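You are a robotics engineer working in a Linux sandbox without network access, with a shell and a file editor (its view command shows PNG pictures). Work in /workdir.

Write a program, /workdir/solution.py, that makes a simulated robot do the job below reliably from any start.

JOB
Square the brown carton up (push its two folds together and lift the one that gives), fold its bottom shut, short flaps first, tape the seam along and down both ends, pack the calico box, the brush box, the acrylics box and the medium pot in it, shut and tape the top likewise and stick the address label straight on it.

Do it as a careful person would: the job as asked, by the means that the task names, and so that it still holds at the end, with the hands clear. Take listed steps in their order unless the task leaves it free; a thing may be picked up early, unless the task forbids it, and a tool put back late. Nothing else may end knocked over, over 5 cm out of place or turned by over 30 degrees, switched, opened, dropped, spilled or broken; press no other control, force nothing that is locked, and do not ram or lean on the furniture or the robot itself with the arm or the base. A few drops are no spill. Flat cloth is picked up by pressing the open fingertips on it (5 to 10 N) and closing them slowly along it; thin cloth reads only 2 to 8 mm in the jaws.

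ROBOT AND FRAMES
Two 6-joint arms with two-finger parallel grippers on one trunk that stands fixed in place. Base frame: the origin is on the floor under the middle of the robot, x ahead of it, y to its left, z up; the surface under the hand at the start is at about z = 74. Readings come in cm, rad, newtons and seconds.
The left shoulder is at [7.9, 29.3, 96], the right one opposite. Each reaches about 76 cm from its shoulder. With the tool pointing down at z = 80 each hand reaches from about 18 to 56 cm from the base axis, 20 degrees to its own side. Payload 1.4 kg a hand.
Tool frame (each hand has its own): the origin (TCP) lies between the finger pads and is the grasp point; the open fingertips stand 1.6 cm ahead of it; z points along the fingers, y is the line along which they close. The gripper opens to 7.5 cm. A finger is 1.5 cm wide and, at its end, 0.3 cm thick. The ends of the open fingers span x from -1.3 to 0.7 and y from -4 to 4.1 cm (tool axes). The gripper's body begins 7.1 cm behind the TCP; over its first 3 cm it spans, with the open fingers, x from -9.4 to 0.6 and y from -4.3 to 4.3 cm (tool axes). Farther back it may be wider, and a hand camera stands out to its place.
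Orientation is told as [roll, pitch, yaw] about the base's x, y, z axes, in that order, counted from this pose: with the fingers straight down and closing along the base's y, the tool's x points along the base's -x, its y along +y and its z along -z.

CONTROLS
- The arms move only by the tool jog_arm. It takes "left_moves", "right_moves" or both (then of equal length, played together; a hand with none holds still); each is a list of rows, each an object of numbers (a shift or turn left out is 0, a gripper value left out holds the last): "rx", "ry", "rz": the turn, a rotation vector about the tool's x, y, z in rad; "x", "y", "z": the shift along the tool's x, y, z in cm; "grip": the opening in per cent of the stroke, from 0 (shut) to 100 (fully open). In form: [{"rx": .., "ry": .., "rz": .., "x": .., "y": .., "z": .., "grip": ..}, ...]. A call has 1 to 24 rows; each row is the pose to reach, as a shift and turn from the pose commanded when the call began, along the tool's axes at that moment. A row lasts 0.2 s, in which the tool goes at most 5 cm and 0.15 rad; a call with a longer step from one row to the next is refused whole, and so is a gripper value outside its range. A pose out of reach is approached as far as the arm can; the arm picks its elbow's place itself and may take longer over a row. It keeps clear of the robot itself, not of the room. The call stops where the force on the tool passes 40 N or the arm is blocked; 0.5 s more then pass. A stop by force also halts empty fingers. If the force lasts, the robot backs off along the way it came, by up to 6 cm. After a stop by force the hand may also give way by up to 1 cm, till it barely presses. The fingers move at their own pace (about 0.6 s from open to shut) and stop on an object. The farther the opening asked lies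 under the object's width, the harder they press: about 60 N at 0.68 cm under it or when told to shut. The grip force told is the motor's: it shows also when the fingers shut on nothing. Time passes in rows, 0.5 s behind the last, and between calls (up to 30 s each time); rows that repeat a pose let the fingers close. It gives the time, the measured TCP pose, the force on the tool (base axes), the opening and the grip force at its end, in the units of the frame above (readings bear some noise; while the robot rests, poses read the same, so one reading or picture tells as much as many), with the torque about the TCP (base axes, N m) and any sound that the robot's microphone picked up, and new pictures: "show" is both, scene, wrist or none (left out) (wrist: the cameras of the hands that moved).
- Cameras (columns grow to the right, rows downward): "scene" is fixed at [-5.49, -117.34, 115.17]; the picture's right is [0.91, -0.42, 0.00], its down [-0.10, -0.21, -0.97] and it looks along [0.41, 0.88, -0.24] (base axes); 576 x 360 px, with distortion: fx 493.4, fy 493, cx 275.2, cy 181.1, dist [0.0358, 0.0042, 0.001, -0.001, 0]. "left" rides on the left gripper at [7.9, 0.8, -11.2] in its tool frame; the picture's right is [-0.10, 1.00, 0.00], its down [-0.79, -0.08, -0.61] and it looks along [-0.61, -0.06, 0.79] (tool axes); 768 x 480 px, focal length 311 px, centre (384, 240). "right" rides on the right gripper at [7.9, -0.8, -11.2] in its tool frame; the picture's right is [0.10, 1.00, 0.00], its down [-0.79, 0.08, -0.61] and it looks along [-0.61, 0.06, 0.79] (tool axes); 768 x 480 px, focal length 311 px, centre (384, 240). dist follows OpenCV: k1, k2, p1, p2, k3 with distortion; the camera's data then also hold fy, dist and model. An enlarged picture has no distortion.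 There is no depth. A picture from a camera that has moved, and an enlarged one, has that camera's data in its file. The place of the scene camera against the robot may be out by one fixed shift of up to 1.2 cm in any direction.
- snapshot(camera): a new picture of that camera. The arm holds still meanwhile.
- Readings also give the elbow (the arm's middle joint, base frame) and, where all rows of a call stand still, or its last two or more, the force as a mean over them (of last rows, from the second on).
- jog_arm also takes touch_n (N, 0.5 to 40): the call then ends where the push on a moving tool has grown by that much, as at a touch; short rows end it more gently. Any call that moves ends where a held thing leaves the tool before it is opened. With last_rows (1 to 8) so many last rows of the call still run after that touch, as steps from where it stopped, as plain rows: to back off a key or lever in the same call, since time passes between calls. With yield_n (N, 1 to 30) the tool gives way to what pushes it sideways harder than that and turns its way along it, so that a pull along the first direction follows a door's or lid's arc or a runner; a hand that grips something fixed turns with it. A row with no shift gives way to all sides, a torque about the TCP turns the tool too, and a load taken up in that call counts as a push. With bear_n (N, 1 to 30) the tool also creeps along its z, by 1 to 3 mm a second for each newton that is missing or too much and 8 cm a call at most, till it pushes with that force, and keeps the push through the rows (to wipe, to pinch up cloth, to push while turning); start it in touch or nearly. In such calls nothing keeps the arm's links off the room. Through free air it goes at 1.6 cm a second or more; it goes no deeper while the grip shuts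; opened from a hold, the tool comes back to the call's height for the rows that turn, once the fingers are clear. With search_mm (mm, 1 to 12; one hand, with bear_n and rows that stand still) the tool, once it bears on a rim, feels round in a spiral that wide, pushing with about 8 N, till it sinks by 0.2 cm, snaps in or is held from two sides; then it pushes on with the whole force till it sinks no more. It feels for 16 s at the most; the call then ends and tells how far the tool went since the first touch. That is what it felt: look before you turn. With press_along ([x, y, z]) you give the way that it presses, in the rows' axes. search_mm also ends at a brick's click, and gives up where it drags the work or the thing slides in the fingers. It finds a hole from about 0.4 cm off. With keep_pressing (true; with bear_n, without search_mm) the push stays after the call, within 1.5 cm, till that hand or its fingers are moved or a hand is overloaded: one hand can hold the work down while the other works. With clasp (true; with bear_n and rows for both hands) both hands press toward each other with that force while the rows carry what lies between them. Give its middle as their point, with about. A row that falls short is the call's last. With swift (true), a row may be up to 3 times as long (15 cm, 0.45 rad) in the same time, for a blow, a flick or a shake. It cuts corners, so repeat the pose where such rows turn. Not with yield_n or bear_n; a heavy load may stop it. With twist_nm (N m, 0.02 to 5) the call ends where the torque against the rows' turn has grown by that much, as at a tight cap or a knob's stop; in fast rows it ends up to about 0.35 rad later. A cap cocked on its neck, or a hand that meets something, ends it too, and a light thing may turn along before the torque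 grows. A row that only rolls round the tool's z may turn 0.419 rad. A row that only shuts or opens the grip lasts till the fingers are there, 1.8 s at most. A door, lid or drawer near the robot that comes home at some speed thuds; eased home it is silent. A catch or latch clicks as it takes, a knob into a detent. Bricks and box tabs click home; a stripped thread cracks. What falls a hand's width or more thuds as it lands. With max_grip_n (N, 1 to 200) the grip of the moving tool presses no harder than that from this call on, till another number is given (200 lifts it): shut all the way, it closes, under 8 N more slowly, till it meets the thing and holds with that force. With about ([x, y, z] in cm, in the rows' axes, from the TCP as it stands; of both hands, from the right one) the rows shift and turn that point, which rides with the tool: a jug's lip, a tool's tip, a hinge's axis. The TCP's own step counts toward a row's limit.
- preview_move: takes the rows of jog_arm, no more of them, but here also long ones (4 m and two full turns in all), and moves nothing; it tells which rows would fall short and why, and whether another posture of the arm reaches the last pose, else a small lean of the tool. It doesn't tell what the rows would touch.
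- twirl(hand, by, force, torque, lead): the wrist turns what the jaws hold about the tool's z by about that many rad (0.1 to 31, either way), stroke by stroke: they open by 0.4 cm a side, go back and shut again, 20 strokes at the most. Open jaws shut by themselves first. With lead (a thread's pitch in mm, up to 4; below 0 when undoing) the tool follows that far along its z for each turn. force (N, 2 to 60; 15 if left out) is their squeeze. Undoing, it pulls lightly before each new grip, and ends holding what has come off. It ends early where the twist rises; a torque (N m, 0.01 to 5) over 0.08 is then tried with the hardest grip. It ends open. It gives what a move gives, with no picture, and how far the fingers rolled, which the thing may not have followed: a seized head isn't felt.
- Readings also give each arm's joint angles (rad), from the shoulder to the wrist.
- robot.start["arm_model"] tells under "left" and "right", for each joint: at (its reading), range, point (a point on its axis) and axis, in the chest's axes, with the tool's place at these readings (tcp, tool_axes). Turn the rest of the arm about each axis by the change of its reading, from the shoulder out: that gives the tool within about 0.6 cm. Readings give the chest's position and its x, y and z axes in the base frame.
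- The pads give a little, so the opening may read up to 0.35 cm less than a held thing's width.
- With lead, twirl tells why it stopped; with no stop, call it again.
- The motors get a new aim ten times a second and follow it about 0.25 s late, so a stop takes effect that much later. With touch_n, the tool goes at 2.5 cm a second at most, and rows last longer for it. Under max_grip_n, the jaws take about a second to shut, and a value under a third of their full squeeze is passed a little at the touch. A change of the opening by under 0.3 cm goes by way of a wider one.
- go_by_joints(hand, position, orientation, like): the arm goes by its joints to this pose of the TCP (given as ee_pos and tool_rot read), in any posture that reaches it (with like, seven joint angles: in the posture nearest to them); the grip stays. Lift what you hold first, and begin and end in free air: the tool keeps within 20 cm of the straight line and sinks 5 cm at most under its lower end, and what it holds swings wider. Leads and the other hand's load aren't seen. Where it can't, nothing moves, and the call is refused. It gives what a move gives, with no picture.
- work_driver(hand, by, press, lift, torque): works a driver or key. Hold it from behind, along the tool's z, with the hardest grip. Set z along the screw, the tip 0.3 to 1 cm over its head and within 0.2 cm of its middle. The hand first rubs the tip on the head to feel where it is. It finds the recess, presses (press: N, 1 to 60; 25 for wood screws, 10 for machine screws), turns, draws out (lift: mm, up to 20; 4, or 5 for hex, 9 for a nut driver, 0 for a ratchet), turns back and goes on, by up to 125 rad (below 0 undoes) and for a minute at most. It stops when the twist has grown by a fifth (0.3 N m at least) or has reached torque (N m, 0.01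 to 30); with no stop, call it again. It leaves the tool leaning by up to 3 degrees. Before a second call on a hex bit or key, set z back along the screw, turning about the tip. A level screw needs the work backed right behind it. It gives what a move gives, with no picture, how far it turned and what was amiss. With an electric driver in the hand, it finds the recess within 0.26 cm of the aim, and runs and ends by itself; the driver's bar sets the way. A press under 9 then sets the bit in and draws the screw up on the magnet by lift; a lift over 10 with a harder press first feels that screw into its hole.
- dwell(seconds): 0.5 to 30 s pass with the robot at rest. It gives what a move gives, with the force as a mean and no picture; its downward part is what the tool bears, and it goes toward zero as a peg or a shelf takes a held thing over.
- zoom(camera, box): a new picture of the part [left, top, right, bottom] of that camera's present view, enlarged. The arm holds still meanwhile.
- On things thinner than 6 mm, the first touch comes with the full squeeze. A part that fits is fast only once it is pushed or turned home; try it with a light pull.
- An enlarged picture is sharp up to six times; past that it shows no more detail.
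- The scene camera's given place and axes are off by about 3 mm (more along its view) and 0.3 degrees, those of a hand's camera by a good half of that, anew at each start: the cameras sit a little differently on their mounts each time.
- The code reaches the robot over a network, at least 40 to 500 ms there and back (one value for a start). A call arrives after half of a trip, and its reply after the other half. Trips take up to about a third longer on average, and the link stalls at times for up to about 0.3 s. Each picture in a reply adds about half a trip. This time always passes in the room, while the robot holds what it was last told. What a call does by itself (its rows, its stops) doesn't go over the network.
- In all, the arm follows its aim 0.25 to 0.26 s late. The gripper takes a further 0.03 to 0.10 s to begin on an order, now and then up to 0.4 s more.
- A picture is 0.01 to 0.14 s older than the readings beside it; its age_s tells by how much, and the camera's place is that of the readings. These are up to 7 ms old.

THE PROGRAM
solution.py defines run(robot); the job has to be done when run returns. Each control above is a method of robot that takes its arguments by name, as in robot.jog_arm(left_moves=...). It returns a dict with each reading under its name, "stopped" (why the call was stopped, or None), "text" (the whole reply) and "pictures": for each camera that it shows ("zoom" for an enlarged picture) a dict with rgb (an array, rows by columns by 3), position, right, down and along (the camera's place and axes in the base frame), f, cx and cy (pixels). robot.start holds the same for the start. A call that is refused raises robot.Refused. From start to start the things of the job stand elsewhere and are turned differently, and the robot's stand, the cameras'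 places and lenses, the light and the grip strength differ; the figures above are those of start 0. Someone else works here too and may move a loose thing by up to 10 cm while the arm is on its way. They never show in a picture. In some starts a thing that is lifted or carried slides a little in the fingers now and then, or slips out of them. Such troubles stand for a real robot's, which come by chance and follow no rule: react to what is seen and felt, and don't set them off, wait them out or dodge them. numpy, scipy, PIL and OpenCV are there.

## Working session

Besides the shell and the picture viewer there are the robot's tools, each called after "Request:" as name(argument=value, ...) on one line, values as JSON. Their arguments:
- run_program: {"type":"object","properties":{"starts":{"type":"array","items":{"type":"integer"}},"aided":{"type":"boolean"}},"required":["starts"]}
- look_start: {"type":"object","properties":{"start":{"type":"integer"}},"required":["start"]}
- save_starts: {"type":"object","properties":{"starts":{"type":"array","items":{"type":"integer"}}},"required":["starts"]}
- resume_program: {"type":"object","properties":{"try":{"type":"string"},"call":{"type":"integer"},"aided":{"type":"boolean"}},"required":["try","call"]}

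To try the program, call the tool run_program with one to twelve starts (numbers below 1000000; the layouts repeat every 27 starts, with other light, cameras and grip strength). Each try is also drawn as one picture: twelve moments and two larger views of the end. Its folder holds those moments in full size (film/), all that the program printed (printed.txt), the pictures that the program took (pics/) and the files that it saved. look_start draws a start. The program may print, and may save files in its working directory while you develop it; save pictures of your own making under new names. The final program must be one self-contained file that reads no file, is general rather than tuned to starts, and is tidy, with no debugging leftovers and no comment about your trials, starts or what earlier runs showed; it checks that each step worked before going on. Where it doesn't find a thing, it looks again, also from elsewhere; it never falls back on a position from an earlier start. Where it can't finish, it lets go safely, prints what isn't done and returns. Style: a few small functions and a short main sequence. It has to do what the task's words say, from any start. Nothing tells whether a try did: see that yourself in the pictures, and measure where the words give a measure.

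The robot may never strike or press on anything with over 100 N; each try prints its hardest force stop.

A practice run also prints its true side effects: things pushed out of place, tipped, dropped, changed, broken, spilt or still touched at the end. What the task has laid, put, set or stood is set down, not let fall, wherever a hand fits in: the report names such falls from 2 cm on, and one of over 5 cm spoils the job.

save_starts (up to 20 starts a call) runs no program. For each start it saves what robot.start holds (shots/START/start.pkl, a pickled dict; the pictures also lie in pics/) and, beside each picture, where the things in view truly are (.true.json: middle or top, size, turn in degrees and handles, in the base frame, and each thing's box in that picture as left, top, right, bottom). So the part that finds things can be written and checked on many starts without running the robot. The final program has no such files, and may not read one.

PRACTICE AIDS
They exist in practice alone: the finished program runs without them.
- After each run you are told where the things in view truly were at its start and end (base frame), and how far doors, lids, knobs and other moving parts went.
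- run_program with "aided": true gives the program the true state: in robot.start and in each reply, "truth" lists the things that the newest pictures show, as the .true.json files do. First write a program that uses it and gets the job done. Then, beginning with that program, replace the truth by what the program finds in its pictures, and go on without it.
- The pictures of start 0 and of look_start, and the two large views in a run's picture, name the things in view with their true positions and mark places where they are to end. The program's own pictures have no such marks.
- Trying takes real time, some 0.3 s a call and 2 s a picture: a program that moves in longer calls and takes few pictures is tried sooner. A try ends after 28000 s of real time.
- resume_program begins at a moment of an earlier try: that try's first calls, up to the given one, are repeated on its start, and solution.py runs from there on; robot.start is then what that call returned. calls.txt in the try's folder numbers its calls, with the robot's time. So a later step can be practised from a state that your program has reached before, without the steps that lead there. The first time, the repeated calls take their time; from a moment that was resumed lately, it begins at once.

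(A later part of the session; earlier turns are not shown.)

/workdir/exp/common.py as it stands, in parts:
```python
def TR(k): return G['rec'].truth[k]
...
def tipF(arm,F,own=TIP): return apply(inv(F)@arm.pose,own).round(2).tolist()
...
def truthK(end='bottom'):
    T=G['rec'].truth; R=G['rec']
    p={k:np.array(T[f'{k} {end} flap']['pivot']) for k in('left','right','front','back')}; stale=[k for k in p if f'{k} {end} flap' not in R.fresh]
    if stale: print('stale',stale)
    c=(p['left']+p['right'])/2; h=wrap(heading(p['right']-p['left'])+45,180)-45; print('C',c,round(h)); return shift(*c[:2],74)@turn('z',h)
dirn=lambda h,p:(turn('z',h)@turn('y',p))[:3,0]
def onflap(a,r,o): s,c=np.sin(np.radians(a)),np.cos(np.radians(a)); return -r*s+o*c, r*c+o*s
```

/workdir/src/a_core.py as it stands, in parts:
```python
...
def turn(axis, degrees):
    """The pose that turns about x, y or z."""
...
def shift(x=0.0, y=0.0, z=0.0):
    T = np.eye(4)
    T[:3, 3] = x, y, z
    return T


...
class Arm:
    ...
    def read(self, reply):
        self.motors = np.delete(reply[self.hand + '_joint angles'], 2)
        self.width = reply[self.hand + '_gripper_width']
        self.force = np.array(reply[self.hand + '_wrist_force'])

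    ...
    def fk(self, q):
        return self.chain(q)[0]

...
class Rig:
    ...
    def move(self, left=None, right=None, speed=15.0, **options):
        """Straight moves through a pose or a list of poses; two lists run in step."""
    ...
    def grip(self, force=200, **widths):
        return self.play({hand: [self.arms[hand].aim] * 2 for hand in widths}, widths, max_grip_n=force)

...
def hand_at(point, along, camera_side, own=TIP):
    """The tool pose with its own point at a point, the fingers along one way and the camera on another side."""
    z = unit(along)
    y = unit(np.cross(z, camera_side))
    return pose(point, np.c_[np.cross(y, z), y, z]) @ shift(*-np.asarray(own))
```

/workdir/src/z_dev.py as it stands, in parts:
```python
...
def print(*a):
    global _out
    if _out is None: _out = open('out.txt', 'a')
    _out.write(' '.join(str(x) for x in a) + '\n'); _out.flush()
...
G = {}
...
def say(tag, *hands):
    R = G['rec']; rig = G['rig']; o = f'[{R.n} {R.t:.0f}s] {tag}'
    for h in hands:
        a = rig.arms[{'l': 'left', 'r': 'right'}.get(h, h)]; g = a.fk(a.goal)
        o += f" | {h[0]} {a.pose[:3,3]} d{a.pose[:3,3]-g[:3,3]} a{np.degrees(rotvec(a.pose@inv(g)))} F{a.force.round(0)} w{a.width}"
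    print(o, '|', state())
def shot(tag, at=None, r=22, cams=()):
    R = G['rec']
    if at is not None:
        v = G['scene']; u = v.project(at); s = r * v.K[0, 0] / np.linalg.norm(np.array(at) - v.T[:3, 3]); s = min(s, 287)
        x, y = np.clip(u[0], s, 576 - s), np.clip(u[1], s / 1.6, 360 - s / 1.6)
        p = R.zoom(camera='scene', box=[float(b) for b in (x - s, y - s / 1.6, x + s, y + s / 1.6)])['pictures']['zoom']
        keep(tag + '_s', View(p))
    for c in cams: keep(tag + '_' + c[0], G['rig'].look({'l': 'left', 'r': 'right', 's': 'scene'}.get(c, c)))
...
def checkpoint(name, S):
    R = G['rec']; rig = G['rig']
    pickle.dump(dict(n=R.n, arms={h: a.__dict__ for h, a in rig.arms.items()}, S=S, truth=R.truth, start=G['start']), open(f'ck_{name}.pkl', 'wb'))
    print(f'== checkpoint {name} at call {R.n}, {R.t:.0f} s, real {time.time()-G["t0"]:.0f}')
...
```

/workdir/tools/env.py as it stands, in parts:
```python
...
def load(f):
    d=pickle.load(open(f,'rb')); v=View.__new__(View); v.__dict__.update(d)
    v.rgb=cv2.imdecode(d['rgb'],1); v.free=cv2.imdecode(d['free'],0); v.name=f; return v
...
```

Request:
resume_program(try="040_start22", call=83, aided=true)

```text
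start 22: the program ran to its end; ended at 177 s after 13 calls; force stops 0; side effects: kit carton back bottom is still touched; kit carton right bottom is still touched; kit carton front bottom is still touched; picture: runs/041_start22/film.png
truly, at the start (base frame, cm): brown carton middle [47.9, -12.0, 74.2], turned -74.0 degrees; calico box middle [40.2, 4.0, 75.8], turned 16.0 degrees; brown carton inside top [43.8, -13.2, 81.8], turned -74.0 degrees; brush box middle [38.2, 10.7, 75.0], turned 16.0 degrees; acrylics box middle [27.9, 18.3, 75.7], turned -150.0 degrees; medium pot middle [46.8, 27.6, 75.9], turned 43.0 degrees; address label middle [56.1, 14.8, 81.5], turned -74.0 degrees; brown carton left bottom flap middle [39.0, -10.9, 74.8], turned to 0.0 degrees (shut 90.0, open 0.0); brown carton front bottom flap middle [39.6, -14.4, 74.2], turned to 0.0 degrees (shut 90.0, open 0.0); brown carton left wall middle [46.9, -8.7, 74.8], turned to 2.0 degrees (shut 90.0, open 0.0); brown carton back bottom flap middle [43.7, -28.8, 75.1], turned to 0.0 degrees (shut 90.0, open 0.0); label feeder middle [59.8, 15.8, 77.7], turned -74.0 degrees; brown carton left top flap middle [54.8, -6.4, 74.8], turned to 0.0 degrees (shut 90.0, open 0.0); brown carton right bottom flap middle [45.1, -32.1, 74.4], turned to -0.0 degrees (shut 90.0, open 0.0); brown carton back wall middle [52.0, -26.4, 75.1], turned to 178.0 degrees (shut 90.0, open 0.0); brown carton front top flap middle [56.2, -9.7, 74.2], turned to 0.0 degrees (shut 90.0, open 0.0)
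truly, at the end (base frame, cm): brown carton middle [37.4, -23.1, 86.4], turned -37.0 degrees; address label middle [56.1, 14.8, 81.5], turned -74.0 degrees; brown carton back bottom flap middle [46.5, -10.8, 95.0], turned to 2.2 degrees (shut 90.0, open 0.0); brown carton right bottom flap middle [47.8, -21.4, 90.8], turned to 90.1 degrees (shut 90.0, open 0.0); brown carton back wall middle [46.6, -10.7, 86.4], turned to 89.0 degrees (shut 90.0, open 0.0); brown carton front bottom flap middle [39.7, -20.1, 91.2], turned to 90.3 degrees (shut 90.0, open 0.0); brown carton right wall middle [50.9, -23.7, 86.4], turned to 91.0 degrees (shut 90.0, open 0.0); brown carton left bottom flap middle [36.2, -12.4, 90.8], turned to 90.0 degrees (shut 90.0, open 0.0); brown carton left wall middle [33.1, -10.1, 86.4], turned to 91.0 degrees (shut 90.0, open 0.0); brown carton right top flap middle [50.9, -23.7, 78.1], turned to -0.0 degrees (shut 90.0, open 0.0); brown carton front top flap middle [37.6, -22.9, 77.8], turned to 3.3 degrees (shut 90.0, open 0.0); brown carton left top flap middle [33.1, -10.1, 78.1], turned to -0.0 degrees (shut 90.0, open 0.0); label feeder middle [59.8, 15.8, 77.7], turned -74.0 degrees; carton leaflet middle [82.1, -12.1, 87.3], turned -74.0 degrees; red tape gun middle [62.5, -49.0, 76.9], turned 26.0 degrees
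truly, parts that move: brown carton left bottom flap turns from 90 (shut) to 0 (open) degrees: 0 at the start, 0 to 112.1 on the way, 90 at the end; brown carton front bottom flap turns from 90 (shut) to 0 (open) degrees: 0 at the start, -1.7 to 90.3 on the way, 90.3 at the end; brown carton left wall turns from 90 (shut) to 0 (open) degrees: 2 at the start, 2 to 92.5 on the way, 91 at the end; brown carton back bottom flap turns from 90 (shut) to 0 (open) degrees: 0 at the start, -1.7 to 10.5 on the way, 2.2 at the end; brown carton left top flap turns from 90 (shut) to 0 (open) degrees: 0 at the start, 0 to 0 on the way, -0 at the end; brown carton right bottom flap turns from 90 (shut) to 0 (open) degrees: -0 at the start, -0 to 103 on the way, 90.1 at the end; brown carton back wall turns from 90 (shut) to 0 (open) degrees: 178 at the start, 87.5 to 178 on the way, 89 at the end; brown carton front top flap turns from 90 (shut) to 0 (open) degrees: 0 at the start, -1.8 to 3.3 on the way, 3.3 at the end
```

```bash
cd /workdir && ./show 4 400
```

```text
04:51:53
## runs/041_start22
[84 159s] let go | l [ 35.7 -14.4  92.2] d[-1.  -0.  -0.4] a[ 0.8 -1.2 -3.1] F[-1. -1.  7.] w0.3 | r [ 46.  -17.8  98.7] d[-0.2  0.  -0.2] a[-0.2  0.4 -0.1] F[1. 1. 0.] w0.0 | C[40.1, -20.8, 86.5] y-46 t90 W 92 88 92 B l90 r89 f60 b-1 T l-0 r-0 f0 b4
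C [ 45.4 -15.2  90.8] -46
[87 162s] take | l [ 35.8 -14.3  92.2] d[-0.8  0.  -0.4] a[ 0.7 -0.7 -2.6] F[ 1. -3.  7.] w0.3 | r [ 46.3 -16.9  95.6] d[-0.1  0.2 -0.1] a[ 0.2 -0.1 -0.1] F[ 1. -0.  9.] w0.0 | C[40.4, -20.7, 86.4] y-45 t90 W 92 88 92 B l90 r89 f61 b-1 T l-0 r-0 f-0 b5
[89 164s] free | l [ 35.7 -13.9  92.9] d[-1.1 -0.4 -0. ] a[-0.3  1.4 -1.7] F[-2. -4.  0.] w1.75 | C[40.1, -20.1, 86.4] y-48 t90 W 92 88 92 B l92 r89 f61 b-1 T l-0 r-0 f-1 b9
[90 166s] out | l [34.5 -6.5 93.2] d[ 0.1  0.6 -1.4] a[2.1 0.4 0.6] F[ 2. -2. -4.] w1.82 | C[37.6, -18.8, 86.4] y-54 t90 W 92 88 92 B l88 r89 f76 b-1 T l-0 r-0 f2 b-0
[92 171s] pre | l [51.1 -4.4 96.5] d[-0.2 -0.1 -0.1] a[0.2 0.5 0.1] F[-3.  1.  0.] w0.0 | r [ 46.  -14.8  91.5] d[-1.2  1.4 -0.5] a[2.8 3.  1.7] F[-4. -0. 14.] w0.0 | C[38.7, -18.3, 86.4] y-54 t91 W 92 88 92 B l90 r90 f90 b-1 T l-0 r-0 f-2 b14
C [ 44.8 -13.5  90.7] -54
== checkpoint pre at call 92, 171 s, real 26
[93 174s] 15 | l [49.8 -5.2 96.7] d[ 1.   0.8 -0.8] a[1.4 0.  2.5] F[5. 0. 1.] w0.0 | r [ 46.  -14.8  91.5] d[-1.2  1.4 -0.5] a[2.9 2.9 1.7] F[-4. -2. 14.] w0.0 | C[38.7, -18.3, 86.4] y-54 t91 W 92 88 92 B l90 r90 f90 b4 T l-0 r-0 f-2 b14
[94 175s] 30 | l [48.2 -5.9 95.6] d[ 0.6  0.9 -1.6] a[2.2 1.1 2.2] F[7. 2. 1.] w0.0 | r [ 46.3 -15.1  91.4] d[-0.9  1.1 -0.5] a[2.4 2.6 0.8] F[-6. -2. 11.] w0.0 | C[38.4, -19.4, 86.4] y-50 t90 W 92 88 92 B l90 r90 f90 b10 T l-0 r-0 f1 b1
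[95 177s] 55 | l [44.6 -7.1 93.1] d[-1.3  1.1 -2.7] a[4.5 5.6 1.3] F[4. 2. 3.] w0.0 | r [ 46.6 -15.7  90.6] d[-0.6  0.5 -1.4] a[ 0.6  3.2 -1.2] F[-3.  0. 10.] w0.0 | C[37.4, -23.1, 86.4] y-37 t90 W 91 89 91 B l90 r90 f90 b2 T l-0 r-0 f3 b-2
== checkpoint 55 at call 96, 177 s, real 35
end 96 calls 177 s real 35 cpu 1
```

View /workdir/tmp/a.png

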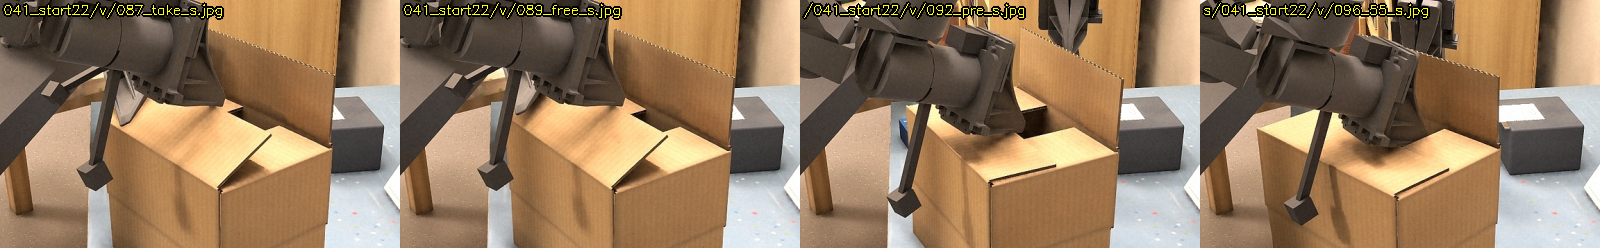

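```bash
cd /workdir && cat > exp/e26.py <<'E'
def experiment(rig,S):
    C=S['C']; L,R=rig.left,rig.right; at=[45,-14,92]; H=16.8
    def P(a,r,o,y): u,z=onflap(a,r,o); return np.array([11+u,y,H+z])
    def Q(a,x,r=6,o=0.8): u,z=onflap(a,r,o); return np.array([x,7.5+u,H+.4+z])
    right=lambda a: C@hand_at(P(a,5.5,0.7,np.interp(a,[0,90],[-1.5,1.5])),dirn(90,np.interp(a,[0,90,130],[40,68,75])),[0,-1,0])
    lright=lambda a,up=0: C@shift(z=up)@hand_at(Q(a,1.5,7.5,.35)*[1,-1,1],dirn(90,18),[0,0,-1],[0.6,0,-0.4])
    def pinch(s,a,r,x,p): return C@shift(0,7.5*s,H+.4)@turn('x',s*a)@hand_at([x,.17*s,r],dirn(0,p),[0,0,-1],[.5,0,1.6])
    G['carton']=None; R.push=np.zeros(3); L.push=np.array([0,0,-4.]); g=L.fk(L.goal)
    rig.move([g,g],[right(100)@shift(z=-9),lright(50,2)]); say('let go','l','r'); C=truthK(); print(tipF(L,C@shift(0,-7.5,H+.4)@turn('x',-60),[.5,0,1.6]))
    R.push=np.array([0,0,-3.]); rig.move(right=lright(48),speed=6,hold=0)
    L.push=np.zeros(3); rig.move([pinch(-1,a,1.2,-6.6,30) for a in(58,54,50,46,44)],grips=dict(left=[0.8,2,3.6]),speed=5,hold=2); shot('free',at,22);say('free','l','r')
    rig.move(pinch(-1,44,3.5,-14,30),speed=10); say('out','l')
    R.push=np.array([0,0,-10.])
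    rig.move([pinch(-1,20,5,-16,30),pinch(1,0,4.5,-16,20),pinch(1,0,4.5,-14,20)],[lright(60),lright(75),lright(90)],grips=dict(left=6),hold=1); shot('pre',at,22,cams='l'); say('pre','l','r'); truthK(); checkpoint('pre',S)
    rig.move(pinch(1,0,4.5,-7.5,20),speed=10); rig.grip(25,left=0); say('pinch','l')
    rig.move([pinch(1,a,4.5,-7.5,20) for a in range(5,51,5)],speed=8); shot('50',at,22); say('50','l','r'); S['C']=C; checkpoint('50',S)
    R.push=np.zeros(3); L.push=np.array([0,0,-5.]); rig.move([pinch(1,50,4.5,-7.5,20)]*2,[lright(65),lright(45,1.5)]); say('lift','l')
    rig.move([pinch(1,a,4.5,-7.5,20) for a in range(55,81,5)],speed=8,hold=10); shot('80',at,22); say('80','l')
    L.push=np.zeros(3); rig.move([pinch(1,a,4.5,-7.5,20) for a in range(75,39,-5)],speed=8,grips=dict(left=[0.8,1.5,4])); say('open','l')
    rig.move(pinch(1,40,6,-15,20),lright(45,6)@shift(z=-6)); shot('end',at,22,cams='lr'); say('end'); S['C']=truthK(); checkpoint('tent',S)
E
./mk exp/e26.py runs/040_start22/ck_roll.pkl
```

```text
04:52:27
stale ['left', 'right', 'front', 'back']
C [ 44.9 -15.6  90.9] -47
stale ['left', 'right', 'front', 'back']
C [ 44.9 -15.6  90.9] -47
stale ['left', 'right', 'front', 'back']
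C [ 44.9 -15.6  90.9] -47
end 103 calls 0 s real 1 cpu 2
```

Request:
resume_program(try="040_start22", call=83, aided=true)

```text
start 22: the program ran to its end; ended at 189 s after 20 calls; force stops 0; side effects: none; picture: runs/042_start22/film.png
truly, at the start (base frame, cm): brown carton middle [47.9, -12.0, 74.2], turned -74.0 degrees; calico box middle [40.2, 4.0, 75.8], turned 16.0 degrees; brown carton inside top [43.8, -13.2, 81.8], turned -74.0 degrees; brush box middle [38.2, 10.7, 75.0], turned 16.0 degrees; acrylics box middle [27.9, 18.3, 75.7], turned -150.0 degrees; medium pot middle [46.8, 27.6, 75.9], turned 43.0 degrees; address label middle [56.1, 14.8, 81.5], turned -74.0 degrees; brown carton left bottom flap middle [39.0, -10.9, 74.8], turned to 0.0 degrees (shut 90.0, open 0.0); brown carton front bottom flap middle [39.6, -14.4, 74.2], turned to 0.0 degrees (shut 90.0, open 0.0); brown carton left wall middle [46.9, -8.7, 74.8], turned to 2.0 degrees (shut 90.0, open 0.0); brown carton back bottom flap middle [43.7, -28.8, 75.1], turned to 0.0 degrees (shut 90.0, open 0.0); label feeder middle [59.8, 15.8, 77.7], turned -74.0 degrees; brown carton left top flap middle [54.8, -6.4, 74.8], turned to 0.0 degrees (shut 90.0, open 0.0); brown carton right bottom flap middle [45.1, -32.1, 74.4], turned to -0.0 degrees (shut 90.0, open 0.0); brown carton back wall middle [52.0, -26.4, 75.1], turned to 178.0 degrees (shut 90.0, open 0.0); brown carton front top flap middle [56.2, -9.7, 74.2], turned to 0.0 degrees (shut 90.0, open 0.0)
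truly, at the end (base frame, cm): brown carton middle [47.7, -6.9, 86.4], turned -37.0 degrees; calico box middle [37.0, 10.1, 75.8], turned 20.0 degrees; acrylics box middle [27.9, 18.3, 75.7], turned -150.0 degrees; brown carton left bottom flap middle [46.4, 3.4, 92.5], turned to 64.8 degrees (shut 90.0, open 0.0); brown carton front bottom flap middle [46.5, -8.6, 94.4], turned to -33.8 degrees (shut 90.0, open 0.0); brown carton left wall middle [43.7, 5.7, 86.4], turned to 86.5 degrees (shut 90.0, open 0.0); brown carton back bottom flap middle [57.7, 4.9, 95.0], turned to -1.1 degrees (shut 90.0, open 0.0); brown carton front top flap middle [47.8, -6.9, 77.8], turned to 1.1 degrees (shut 90.0, open 0.0); brown carton right bottom flap middle [59.1, -5.6, 92.7], turned to 59.9 degrees (shut 90.0, open 0.0); brown carton back wall middle [57.6, 4.8, 86.4], turned to 93.5 degrees (shut 90.0, open 0.0); brown carton right wall middle [61.7, -7.7, 86.4], turned to 86.5 degrees (shut 90.0, open 0.0); brown carton right top flap middle [61.6, -7.8, 78.2], turned to -0.0 degrees (shut 90.0, open 0.0)
truly, parts that move: brown carton left bottom flap turns from 90 (shut) to 0 (open) degrees: 0 at the start, 0 to 91.8 on the way, 64.8 at the end; brown carton front bottom flap turns from 90 (shut) to 0 (open) degrees: 0 at the start, -65.5 to 59.8 on the way, -33.8 at the end; brown carton left wall turns from 90 (shut) to 0 (open) degrees: 2 at the start, 2 to 92.4 on the way, 86.5 at the end; brown carton back bottom flap turns from 90 (shut) to 0 (open) degrees: 0 at the start, -1.3 to 0 on the way, -1.1 at the end; brown carton left top flap turns from 90 (shut) to 0 (open) degrees: 0 at the start, 0 to 1.3 on the way, 1.1 at the end; brown carton right bottom flap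 turns from 90 (shut) to 0 (open) degrees: -0 at the start, -0 to 103 on the way, 59.9 at the end; brown carton back wall turns from 90 (shut) to 0 (open) degrees: 178 at the start, 87.6 to 178 on the way, 93.5 at the end; brown carton front top flap turns from 90 (shut) to 0 (open) degrees: 0 at the start, -1.6 to 1.1 on the way, 1.1 at the end
```

```bash
cd /workdir && ./show 4 400
```

```text
04:54:00
## runs/042_start22
[84 159s] let go | l [ 35.6 -14.4  92.2] d[-1.  -0.  -0.4] a[ 0.8 -1.3 -3.3] F[-2. -1.  7.] w0.3 | r [ 45.1 -18.1  98.4] d[-0.3 -0.  -0.3] a[-0.3  0.8  0.1] F[ 3.  0. -0.] w0.0 | C[40.1, -20.8, 86.5] y-46 t90 W 92 88 92 B l90 r89 f60 b-1 T l-0 r-0 f0 b-0?
C [ 45.4 -15.1  90.8] -46
[-6.16, -0.38, 0.18]
[87 163s] free | l [ 36.6 -13.8  93.5] d[ 0.8 -0.   0.5] a[-1.1 -0.7  1.6] F[ 1.  0. -1.] w3.6 | r [ 44.9 -17.   96.8] d[-0.4  0.3 -0.1] a[ 0.8  0.3 -0. ] F[-2. -2.  4.] w0.0 | C[41.9, -19.2, 86.4] y-46 t90 W 92 88 92 B l92 r88 f47 b-1 T l-0 r-0 f-2 b-0?
[88 165s] out | l [32.6 -6.8 94.5] d[ 0.9  0.5 -0.2] a[ 0.5 -1.8  1.3] F[ 2. -2. -2.] w3.63 | C[38.0, -12.3, 87.1] y-45 t91 W 89 91 89 B l88 r84 f32 b-1 T l1 r-0 f-1 b-0?
[91 168s] pre | l [40.1  1.  96.2] d[-0.1 -0.2 -0.5] a[ 0.4  0.5 -0.4] F[-1.  1. -0.] w6.01 | r [ 41.8 -17.1  84.4] d[-5.1 -1.2 -7.6] a[-3.2 18.4 -2.3] F[-0. -0.  2.] w0.0 | C[40.8, -6.7, 86.4] y-59 t90 W 89 91 89 B l83 r80 f19 b-1 T l1? r-0 f-1 b1
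C [47.5 -2.9 90.8] -60
== checkpoint pre at call 91, 168 s, real 22
[93 174s] pinch | l [44.6 -4.2 96.9] d[-0.1 -0.7  0.2] a[-1.9  1.4  0.3] F[-2.  2.  0.] w0.3 | C[47.7, -7.3, 86.4] y-46 t88 W 88 92 88 B l72 r60 f4 b-1 T l1? r-0 f-2 b1
[95 177s] 50 | l [40.6 -7.6 94.5] d[-1.1 -1.2 -0.4] a[-2.   1.7 -2.3] F[-1. -1.  2.] w0.3 | r [ 41.8 -16.9  84.5] d[-5.  -1.  -7.5] a[-3.1 18.1 -2.2] F[ 0. -0.  1.] w0.0 | C[47.4, -7.5, 86.1] y-48 t76 W 88 92 88 B l65 r60 f-34 b-1 T l1 r-0 f-1 b3?
== checkpoint 50 at call 95, 177 s, real 36
[96 180s] lift | l [40.5 -7.8 94.5] d[-1.2 -1.4 -0.3] a[-1.9  1.2 -2.8] F[-2. -2.  6.] w0.3 | C[47.3, -7.4, 86.1] y-47 t76 W 88 92 88 B l65 r60 f-34 b-1 T l1 r-0 f-0 b3?
[98 184s] 80 | l [39.3 -8.8 91.8] d[-1.4 -1.4 -0.6] a[ 0.1  0.3 -3.7] F[-3. -1.  5.] w0.3 | C[47.3, -7.5, 86.0] y-48 t75 W 88 92 88 B l65 r60 f-66 b-1 T l1 r-0 f-0 b3?
[99 186s] open | l [42.5 -5.8 95.6] d[0.3 0.2 0.1] a[-0.5  0.1  0.4] F[ 1. -0. -2.] w4.03 | C[47.7, -6.9, 86.4] y-37 t90 W 86 94 86 B l65 r60 f-34 b-1 T l1 r-0 f1 b3?
[103 188s] end | C[47.7, -6.9, 86.4] y-37 t90 W 86 94 86 B l65 r60 f-34 b-1 T l1? r-0 f1 b3?
C [52.7 -1.  90.8] -37
== checkpoint tent at call 103, 188 s, real 58
end 103 calls 188 s real 58 cpu 1
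```

View /workdir/tmp/a.png

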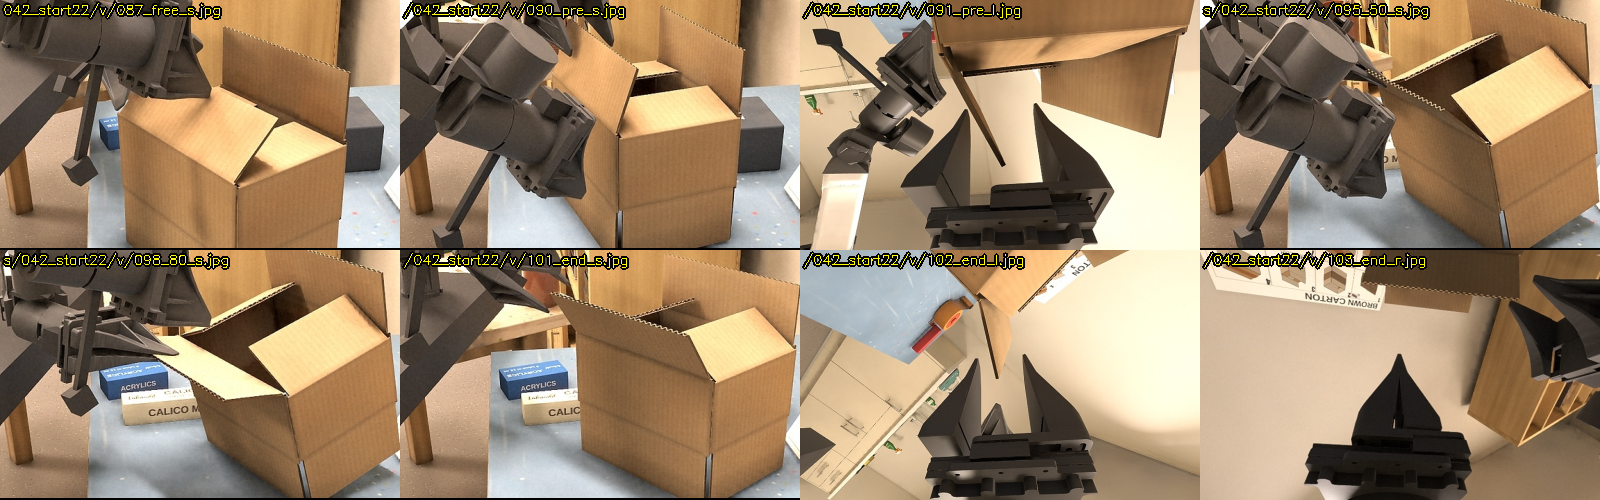

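```bash
cd /workdir && python3 - <<'E'
s=open('exp/e26.py').read()
s=s.replace("def pinch(s,a,r,x,p): return C@shift(0,7.5*s,H+.4)@turn('x',s*a)@hand_at([x,.17*s,r]","def pinch(s,a,r,x,p,o=0): return C@shift(0,7.5*s,H+.4)@turn('x',s*a)@hand_at([x,(.17+o)*s,r]")
s=s.replace("rig.move([pinch(-1,a,1.2,-6.6,30) for a in(58,54,50,46,44)],grips=dict(left=[0.8,2,3.6]),speed=5,hold=2)","rig.move([pinch(-1,a,r,x,30,o) for a,r,x,o in np.linspace([56,0.8,-6.3,.1],[48,4.5,-8,.9],6)],grips=dict(left=[0.8,4.5]),speed=6,hold=2)")
s=s.replace("pinch(-1,44,3.5,-14,30)","pinch(-1,48,5,-14,30,.9)")
s=s.replace("    rig.move(pinch(1,0,4.5,-7.5,20),speed=10)","    if not G.get('dry') and TR('front bottom flap')['now']<80: return\n    rig.move(pinch(1,0,4.5,-7.5,20),speed=10)")
open('exp/e26.py','w').write(s)
E
./mk exp/e26.py runs/040_start22/ck_roll.pkl | grep -v '^stale\|^C '
```

```text
04:54:36
   [86] !! LR 2.3 tipB-body
[87 0s] free | l [ 35.9 
end 103 calls 0 s real 1 cpu 2
```

Request:
resume_program(try="040_start22", call=83, aided=true)

```text
start 22: the program ran to its end; ended at 168 s after 8 calls; force stops 0; side effects: none; picture: runs/043_start22/film.png
truly, at the start (base frame, cm): brown carton middle [47.9, -12.0, 74.2], turned -74.0 degrees; calico box middle [40.2, 4.0, 75.8], turned 16.0 degrees; brown carton inside top [43.8, -13.2, 81.8], turned -74.0 degrees; brush box middle [38.2, 10.7, 75.0], turned 16.0 degrees; acrylics box middle [27.9, 18.3, 75.7], turned -150.0 degrees; medium pot middle [46.8, 27.6, 75.9], turned 43.0 degrees; address label middle [56.1, 14.8, 81.5], turned -74.0 degrees; brown carton left bottom flap middle [39.0, -10.9, 74.8], turned to 0.0 degrees (shut 90.0, open 0.0); brown carton front bottom flap middle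 [39.6, -14.4, 74.2], turned to 0.0 degrees (shut 90.0, open 0.0); brown carton left wall middle [46.9, -8.7, 74.8], turned to 2.0 degrees (shut 90.0, open 0.0); brown carton back bottom flap middle [43.7, -28.8, 75.1], turned to 0.0 degrees (shut 90.0, open 0.0); label feeder middle [59.8, 15.8, 77.7], turned -74.0 degrees; brown carton left top flap middle [54.8, -6.4, 74.8], turned to 0.0 degrees (shut 90.0, open 0.0); brown carton right bottom flap middle [45.1, -32.1, 74.4], turned to -0.0 degrees (shut 90.0, open 0.0); brown carton back wall middle [52.0, -26.4, 75.1], turned to 178.0 degrees (shut 90.0, open 0.0); brown carton front top flap middle [56.2, -9.7, 74.2], turned to 0.0 degrees (shut 90.0, open 0.0)
truly, at the end (base frame, cm): brown carton middle [41.9, -4.2, 87.9], turned -46.0 degrees; calico box middle [36.4, 10.8, 75.8], turned 29.0 degrees; acrylics box middle [27.9, 18.3, 75.7], turned -150.0 degrees; brown carton left bottom flap middle [42.9, 5.9, 93.9], turned to 80.6 degrees (shut 90.0, open 0.0); brown carton front bottom flap middle [43.7, -4.3, 96.2], turned to 19.5 degrees (shut 90.0, open 0.0); brown carton left wall middle [39.8, 9.1, 89.5], turned to 90.3 degrees (shut 90.0, open 0.0); brown carton back bottom flap middle [53.9, 5.6, 96.4], turned to -1.2 degrees (shut 90.0, open 0.0); brown carton right bottom flap middle [53.0, -4.7, 91.6], turned to 82.6 degrees (shut 90.0, open 0.0); brown carton front top flap middle [41.0, -3.4, 79.3], turned to -1.2 degrees (shut 90.0, open 0.0); brown carton back wall middle [52.9, 6.5, 87.9], turned to 89.7 degrees (shut 90.0, open 0.0); brown carton right wall middle [55.1, -6.9, 86.2], turned to 90.3 degrees (shut 90.0, open 0.0); brown carton right top flap middle [54.2, -6.0, 78.0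], turned to -0.0 degrees (shut 90.0, open 0.0); label feeder middle [59.8, 15.8, 77.7], turned -74.0 degrees; red tape gun middle [62.5, -49.0, 76.9], turned 26.0 degrees; carton leaflet middle [82.1, -12.1, 87.3], turned -74.0 degrees
truly, parts that move: brown carton left bottom flap turns from 90 (shut) to 0 (open) degrees: 0 at the start, 0 to 89.8 on the way, 80.6 at the end; brown carton front bottom flap turns from 90 (shut) to 0 (open) degrees: 0 at the start, 0 to 59.8 on the way, 19.5 at the end; brown carton left wall turns from 90 (shut) to 0 (open) degrees: 2 at the start, 2 to 92.4 on the way, 90.3 at the end; brown carton back bottom flap turns from 90 (shut) to 0 (open) degrees: 0 at the start, -1.3 to 0 on the way, -1.2 at the end; brown carton left top flap turns from 90 (shut) to 0 (open) degrees: 0 at the start, 0 to 1.4 on the way, 1.4 at the end; brown carton right bottom flap turns from 90 (shut) to 0 (open) degrees: -0 at the start, -0 to 103 on the way, 82.6 at the end; brown carton back wall turns from 90 (shut) to 0 (open) degrees: 178 at the start, 87.6 to 178 on the way, 89.7 at the end; brown carton front top flap turns from 90 (shut) to 0 (open) degrees: 0 at the start, -1.3 to 0 on the way, -1.2 at the end
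```

```bash
cd /workdir && ./show 4 400
```

```text
04:55:33
## runs/043_start22
[84 159s] let go | l [ 35.6 -14.4  92.2] d[-1.  -0.  -0.4] a[ 0.8 -1.3 -3.3] F[-2. -1.  7.] w0.3 | r [ 45.1 -18.1  98.4] d[-0.3 -0.  -0.3] a[-0.3  0.8  0.1] F[ 3.  0. -0.] w0.0 | C[40.1, -20.8, 86.5] y-46 t90 W 92 88 92 B l90 r89 f60 b-1 T l-0 r-0 f0 b-0?
C [ 45.4 -15.1  90.8] -46
[-6.16, -0.38, 0.18]
[87 163s] free | l [ 36.8 -10.7  94.6] d[ 0.6  0.7 -1.2] a[1.6 0.1 1.6] F[ 1. -1. -2.] w4.46 | r [ 44.7 -16.9  96.5] d[-0.6  0.5 -0.4] a[0.9 1.1 0.4] F[-1. -0.  2.] w0.0 | C[41.5, -16.3, 86.8] y-53 t90 W 92 88 92 B l88 r88 f40 b-1 T l-0 r-0 f-1 b-0?
[88 165s] out | l [33.  -6.3 95.6] d[ 0.7  0.5 -0.5] a[ 1.3 -1.   1.5] F[ 2. -2. -2.] w4.46 | C[37.9, -11.6, 87.6] y-48 t92 W 92 88 92 B l87 r87 f32 b-1 T l1 r-0 f-1 b-0?
[91 168s] pre | l [40.3  1.1 96.3] d[ 0.  -0.1 -0.4] a[0.3 0.6 0.2] F[-1.  1. -0.] w5.97 | r [ 41.8 -17.1  84.3] d[-5.  -1.3 -7.7] a[-3.3 18.4 -2.4] F[-0. -0.  1.] w0.0 | C[41.9, -4.2, 87.9] y-46 t90 W 90 90 90 B l81 r83 f20 b-1 T l1? r-0 f-1 b-0?
C [47.9  0.6 92.2] -46
== checkpoint pre at call 91, 168 s, real 22
end 91 calls 168 s real 22 cpu 1
```

View /workdir/tmp/a.png

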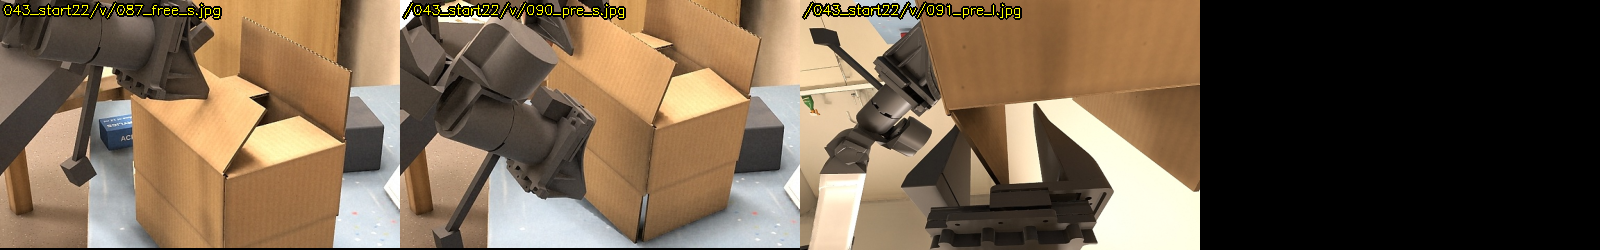

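```bash
cd /workdir && python3 - <<'E'
import cv2,numpy as np
o=[]
for f in('runs/040_start22/v/083_roll_l.jpg','runs/043_start22/v/091_pre_l.jpg','runs/042_start22/v/091_pre_l.jpg'):
    a=cv2.imread(f)[180:480,230:560]; o.append(cv2.resize((255*(a/255.)**.55).astype('uint8'),None,fx=1.6,fy=1.6))
cv2.imwrite('tmp/a.png',np.hstack(o))
import pickle
for n,k,r in pickle.load(open('runs/043_start22/log.pkl','rb')): print(n,k,r.get('left_gripper_width'),r.get('left_grip_force'),r.get('left_wrist_force'),r.get('left_moment'),r.get('sound'))
E
```

```text
84 jog_arm 0.3 24.0 [-1.6, -1.1, 6.6] [0.56, -0.31, -0.08] None
85 jog_arm 0.3 23.6 [0.1, -3.1, 6.4] [0.5, -0.16, -0.18] None
86 jog_arm 4.46 0.5 [1.0, -1.3, -2.2] [-0.1, -0.04, -0.03] None
87 zoom None None None None None
88 jog_arm 4.46 0.7 [2.3, -2.1, -1.6] [0.0, 0.0, 0.06] None
89 jog_arm 5.97 0.0 [-0.7, 1.2, -0.2] [0.01, 0.06, 0.01] None
90 zoom None None None None None
91 snapshot None None None None None
```

View /workdir/tmp/a.png

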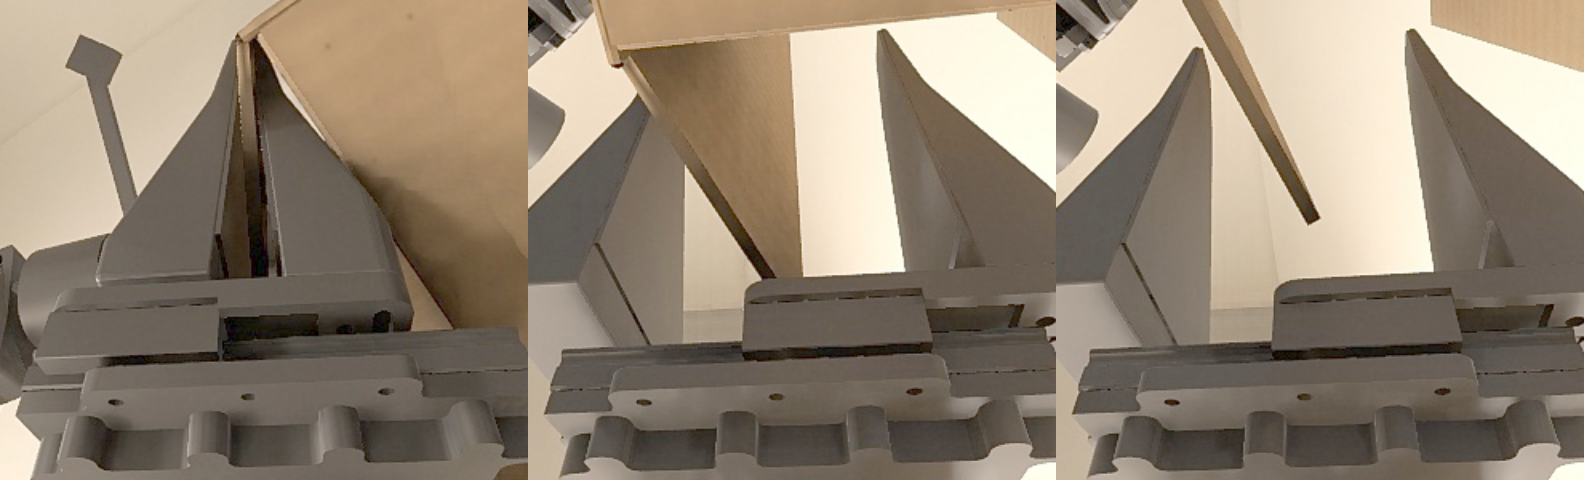

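```bash
cd /workdir && cat > exp/e27.py <<'E'
def experiment(rig,S):
    C=S['C']=shift(45.2,-16,74)@turn('z',-41); L,R=rig.left,rig.right; at=[45,-14,92]; H=16.8
    def K(s,l=0): G['carton']=(C@shift(z=12.3),(s,l))
    def P(a,r,o,y): u,z=onflap(a,r,o); return np.array([11+u,y,H+z])
    def Q(a,x,r=6,o=0.8): u,z=onflap(a,r,o); return np.array([x,7.5+u,H+.4+z])
    left=lambda a: C@hand_at(P(a,4.5,0.6,-7.0)*[-1,1,1],dirn(5,30),[0,0,-1],[0.5,0,1.6])
    def jaws(s,a,r,x,o,h=0,p=30): return C@shift(0,7.5*s,H+.4)@turn('x',s*a)@hand_at([x,(.17+o)*s,r],dirn(h,p),[0,0,-1],[.5,0,1.6])
    right=lambda a: C@hand_at(P(a,5.5,0.7,np.interp(a,[0,90],[-1.5,1.5])),dirn(90,np.interp(a,[0,90,130],[40,68,75])),[0,-1,0])
    lright=lambda a,up=0: C@shift(z=up)@hand_at(Q(a,2,7.5,.35)*[1,-1,1],dirn(90,18),[0,0,-1],[0.6,0,-0.4])
    K(0)
    rig.move([shift(-2,2,2)@left(-30),left(-20)],[shift(z=4)@right(-30),right(-20)],grips=dict(left=7.5,right=0),hold=3); say('pre')
    K(60); rig.move([left(a) for a in range(-10,61,10)],[right(a) for a in range(-10,61,10)],speed=6,hold=0)
    K(100); L.push=np.array([0,0,-5.]); R.push=np.array([0,0,-5.])
    rig.move([left(a) for a in (70,80,90,95)],[right(a) for a in range(70,101,10)],speed=6); say('100','l','r')
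    rig.move([jaws(-1,0,-.2,-6.5,-.6,h) for h in np.linspace(8,22,5)],grips=dict(left=[7.5,1.7]),hold=0); say('shut','l')
    rig.move([jaws(-1,a,np.interp(a,[30,70],[-.2,1.2]),-6.5,-.6,22) for a in range(5,71,5)],speed=7,hold=2); shot('roll',at,22,cams='l'); say('roll','l','r'); checkpoint('roll',S)
    G['carton']=None; R.push=np.zeros(3); g=L.fk(L.goal)
    rig.move([g,g],[right(100)@shift(z=-9),lright(50,2)]); say('let go','l','r'); C=truthK()
    R.push=np.array([0,0,-5.]); rig.move(right=lright(48),speed=6,hold=0)
    L.push=np.zeros(3); rig.move([jaws(-1,*k) for k in np.linspace([66,1.8,-6.5,-.4,20],[48,4.5,-8,.5,5],6)],grips=dict(left=[1.8,4.5]),speed=6,hold=2); shot('free',at,22,cams='l');say('free','l','r')
    rig.move(jaws(-1,48,5,-14,.5),speed=10); say('out','l')
    R.push=np.array([0,0,-10.])
    rig.move([jaws(-1,20,5,-16,0),jaws(1,0,4.5,-16,0,0,20),jaws(1,0,4.5,-14,0,0,20)],[lright(60),lright(75),lright(90)],grips=dict(left=6),hold=1); shot('pre',at,22,cams='l'); say('pre','l','r'); truthK(); S['C']=C; checkpoint('pre',S)
    if not G.get('dry') and TR('front bottom flap')['now']<80: return
    pinch=lambda a: jaws(1,a,4.5,-7.5,0,0,20)
    rig.move(pinch(0),speed=10); rig.grip(25,left=0); say('pinch','l')
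    rig.move([pinch(a) for a in range(5,51,5)],speed=8); shot('50',at,22); say('50','l','r'); checkpoint('50',S)
    R.push=np.zeros(3); L.push=np.array([0,0,-5.]); rig.move([pinch(50)]*2,[lright(65),lright(45,1.5)]); say('lift','l')
    rig.move([pinch(a) for a in range(55,81,5)],speed=8,hold=10); shot('80',at,22); say('80','l')
    L.push=np.zeros(3); rig.move([pinch(a) for a in range(75,39,-5)],speed=8,grips=dict(left=[0.8,1.5,4])); say('open','l')
    rig.move(jaws(1,40,6,-15,0,0,20),lright(45,6)@shift(z=-6)); shot('end',at,22); say('end'); S['C']=truthK(); checkpoint('tent',S)
E
./mk exp/e27.py runs/024_start22/ck_stand.pkl | grep -v '^stale\|^C '
```

```text
04:56:18
   [75] !! rE 0.6 finA-ufar
[75 0s] pre | C[39.6, -2
   [78] !! lE -0.5 finA-urgt / LR 2.4 j5-upper
[78 0s] shut | l [ 34.6 
   [79] !! LR 2.6 j5-elbow / lE -0.7 finB-urgt
[81 0s] roll | l [ 36.2 
end 100 calls 0 s real 1 cpu 2
```

Request:
resume_program(try="024_start22", call=74, aided=true)

```text
start 22: the program ran to its end; ended at 166 s after 17 calls; force stops 0; side effects: kit carton front bottom is still touched; picture: runs/044_start22/film.png
truly, at the start (base frame, cm): brown carton middle [47.9, -12.0, 74.2], turned -74.0 degrees; calico box middle [40.2, 4.0, 75.8], turned 16.0 degrees; brown carton inside top [43.8, -13.2, 81.8], turned -74.0 degrees; brush box middle [38.2, 10.7, 75.0], turned 16.0 degrees; acrylics box middle [27.9, 18.3, 75.7], turned -150.0 degrees; medium pot middle [46.8, 27.6, 75.9], turned 43.0 degrees; address label middle [56.1, 14.8, 81.5], turned -74.0 degrees; brown carton left bottom flap middle [39.0, -10.9, 74.8], turned to 0.0 degrees (shut 90.0, open 0.0); brown carton front bottom flap middle [39.6, -14.4, 74.2], turned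 to 0.0 degrees (shut 90.0, open 0.0); brown carton left wall middle [46.9, -8.7, 74.8], turned to 2.0 degrees (shut 90.0, open 0.0); brown carton back bottom flap middle [43.7, -28.8, 75.1], turned to 0.0 degrees (shut 90.0, open 0.0); label feeder middle [59.8, 15.8, 77.7], turned -74.0 degrees; brown carton left top flap middle [54.8, -6.4, 74.8], turned to 0.0 degrees (shut 90.0, open 0.0); brown carton right bottom flap middle [45.1, -32.1, 74.4], turned to -0.0 degrees (shut 90.0, open 0.0); brown carton back wall middle [52.0, -26.4, 75.1], turned to 178.0 degrees (shut 90.0, open 0.0); brown carton front top flap middle [56.2, -9.7, 74.2], turned to 0.0 degrees (shut 90.0, open 0.0)
truly, at the end (base frame, cm): brown carton middle [44.9, -14.1, 86.3], turned -46.0 degrees; calico box middle [40.2, 4.1, 75.8], turned 17.0 degrees; brush box middle [38.2, 10.7, 75.0], turned 16.0 degrees; acrylics box middle [27.9, 18.3, 75.7], turned -150.0 degrees; brown carton front bottom flap middle [47.2, -11.8, 93.0], turned to 60.5 degrees (shut 90.0, open 0.0); brown carton left bottom flap middle [45.2, -3.6, 90.9], turned to 88.0 degrees (shut 90.0, open 0.0); brown carton right bottom flap middle [55.5, -14.1, 90.9], turned to 87.5 degrees (shut 90.0, open 0.0); brown carton left wall middle [42.6, -0.8, 86.3], turned to 89.5 degrees (shut 90.0, open 0.0); brown carton right wall middle [58.2, -16.8, 86.3], turned to 89.5 degrees (shut 90.0, open 0.0); brown carton front top flap middle [44.3, -14.6, 77.7], turned to -11.7 degrees (shut 90.0, open 0.0); brown carton back bottom flap middle [55.9, -3.4, 95.0], turned to -1.3 degrees (shut 90.0, open 0.0); brown carton back wall middle [55.9, -3.5, 86.4], turned to 90.5 degrees (shut 90.0, open 0.0); brown carton right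 top flap middle [58.2, -16.8, 78.1], turned to -0.0 degrees (shut 90.0, open 0.0); label feeder middle [59.8, 15.8, 77.7], turned -74.0 degrees; carton leaflet middle [82.1, -12.1, 87.3], turned -74.0 degrees; red tape gun middle [62.5, -49.0, 76.9], turned 26.0 degrees
truly, parts that move: brown carton left bottom flap turns from 90 (shut) to 0 (open) degrees: 0 at the start, 0 to 105.2 on the way, 88 at the end; brown carton front bottom flap turns from 90 (shut) to 0 (open) degrees: 0 at the start, -1.5 to 62.9 on the way, 60.5 at the end; brown carton left wall turns from 90 (shut) to 0 (open) degrees: 2 at the start, 2 to 92.4 on the way, 89.5 at the end; brown carton back bottom flap turns from 90 (shut) to 0 (open) degrees: 0 at the start, -1.5 to 0.9 on the way, -1.3 at the end; brown carton left top flap turns from 90 (shut) to 0 (open) degrees: 0 at the start, 0 to 0 on the way, 0 at the end; brown carton right bottom flap turns from 90 (shut) to 0 (open) degrees: -0 at the start, -0 to 99.2 on the way, 87.5 at the end; brown carton back wall turns from 90 (shut) to 0 (open) degrees: 178 at the start, 87.6 to 178 on the way, 90.5 at the end; brown carton front top flap turns from 90 (shut) to 0 (open) degrees: 0 at the start, -11.7 to 1.3 on the way, -11.7 at the end
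```

```bash
cd /workdir && ./show 4 400
```

```text
04:57:42
## runs/044_start22
[75 141s] pre | C[39.6, -21.2, 86.4] y-41 t90 W 83 97 83 B l0 r1 f0 b1 T l-0? r-0 f-0 b1
[77 145s] 100 | l [ 35.6 -15.8  91.9] d[ 0.8  0.5 -0.4] a[ 2.2 -2.1 -0.7] F[ 0. -1.  6.] w7.46 | r [ 51.9 -20.4  92.4] d[ 2.1 -1.3  0.5] a[-3.  -4.8 -1.1] F[ 2. -3.  5.] w0.0 | C[42.0, -21.7, 86.4] y-35 t90 W 91 89 91 B l100 r92 f-2 b-2 T l-0? r-0 f-0 b2
[78 147s] shut | l [ 34.7 -16.8  91.8] d[ 0.2 -0.1 -0.4] a[ 0.4  0.  -0.8] F[0. 1. 4.] w1.72 | C[41.2, -21.5, 86.4] y-35 t90 W 92 88 92 B l105 r94 f-2 b-2 T l-0? r-0 f0 b1
[81 151s] roll | l [ 35.3 -15.4  92.2] d[-0.8 -0.4  0.1] a[-1.1 -1.2 -3.3] F[-2. -1.  7.] w1.75 | r [ 50.9 -18.8  91.9] d[ 1.1  0.3 -0. ] a[-1.  -2.2 -1.3] F[1. 0. 3.] w0.0 | C[40.3, -21.2, 86.4] y-41 t90 W 92 88 92 B l102 r99 f60 b-1 T l-0 r-0 f1 b-1
== checkpoint roll at call 81, 151 s, real 20
[82 155s] let go | l [ 35.3 -15.3  92.1] d[-0.8 -0.3  0.1] a[-1.4 -0.4 -3.1] F[ 0. -1.  5.] w1.75 | r [ 45.5 -18.4  98.3] d[-0.3 -0.  -0.4] a[-0.2  0.9  0.1] F[2. 0. 1.] w0.0 | C[40.2, -21.2, 86.4] y-42 t90 W 92 88 92 B l102 r89 f61 b-1 T l-0 r-0 f0 b0
C [ 45.2 -15.3  90.8] -42
   [83] !! stopped in row 3 (left hand): the held thing left the tool; the commanded pose is now the measured one
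[87 160s] free | l [ 36.3 -11.3  93.6] d[ 0.4  0.6 -2. ] a[2.3 1.2 1.9] F[ 4. -2. -4.] w4.49 | r [ 44.8 -17.1  96.2] d[-0.8  0.8 -0.8] a[1.7 2.4 1.2] F[-3. -0.  9.] w0.0 | C[40.6, -17.8, 86.4] y-51 t90 W 92 88 92 B l96 r89 f50 b-1 T l-0 r-0 f-1 b2
[88 162s] out | l [31.8 -7.3 95.5] d[ 0.   0.4 -0.4] a[ 1.1 -0.4  0. ] F[ 1. -1.  0.] w4.46 | C[40.8, -17.4, 86.4] y-46 t90 W 90 90 90 B l87 r86 f49 b-1 T l-0 r-0 f-1 b2
[91 165s] pre | l [39.1  1.  96. ] d[ 0.1  0.3 -0.8] a[1.3 0.3 0.3] F[-2.  1. -0.] w5.97 | r [ 46.6 -15.9  92.3] d[-0.5  0.3  0.3] a[2.1 1.  0.2] F[-6. -2. 15.] w0.0 | C[44.9, -14.1, 86.3] y-46 t90 W 90 90 90 B l88 r88 f60 b-1 T l0? r-0 f-12 b8
C [50.4 -8.8 90.7] -46
== checkpoint pre at call 91, 165 s, real 43
end 91 calls 165 s real 43 cpu 1
```

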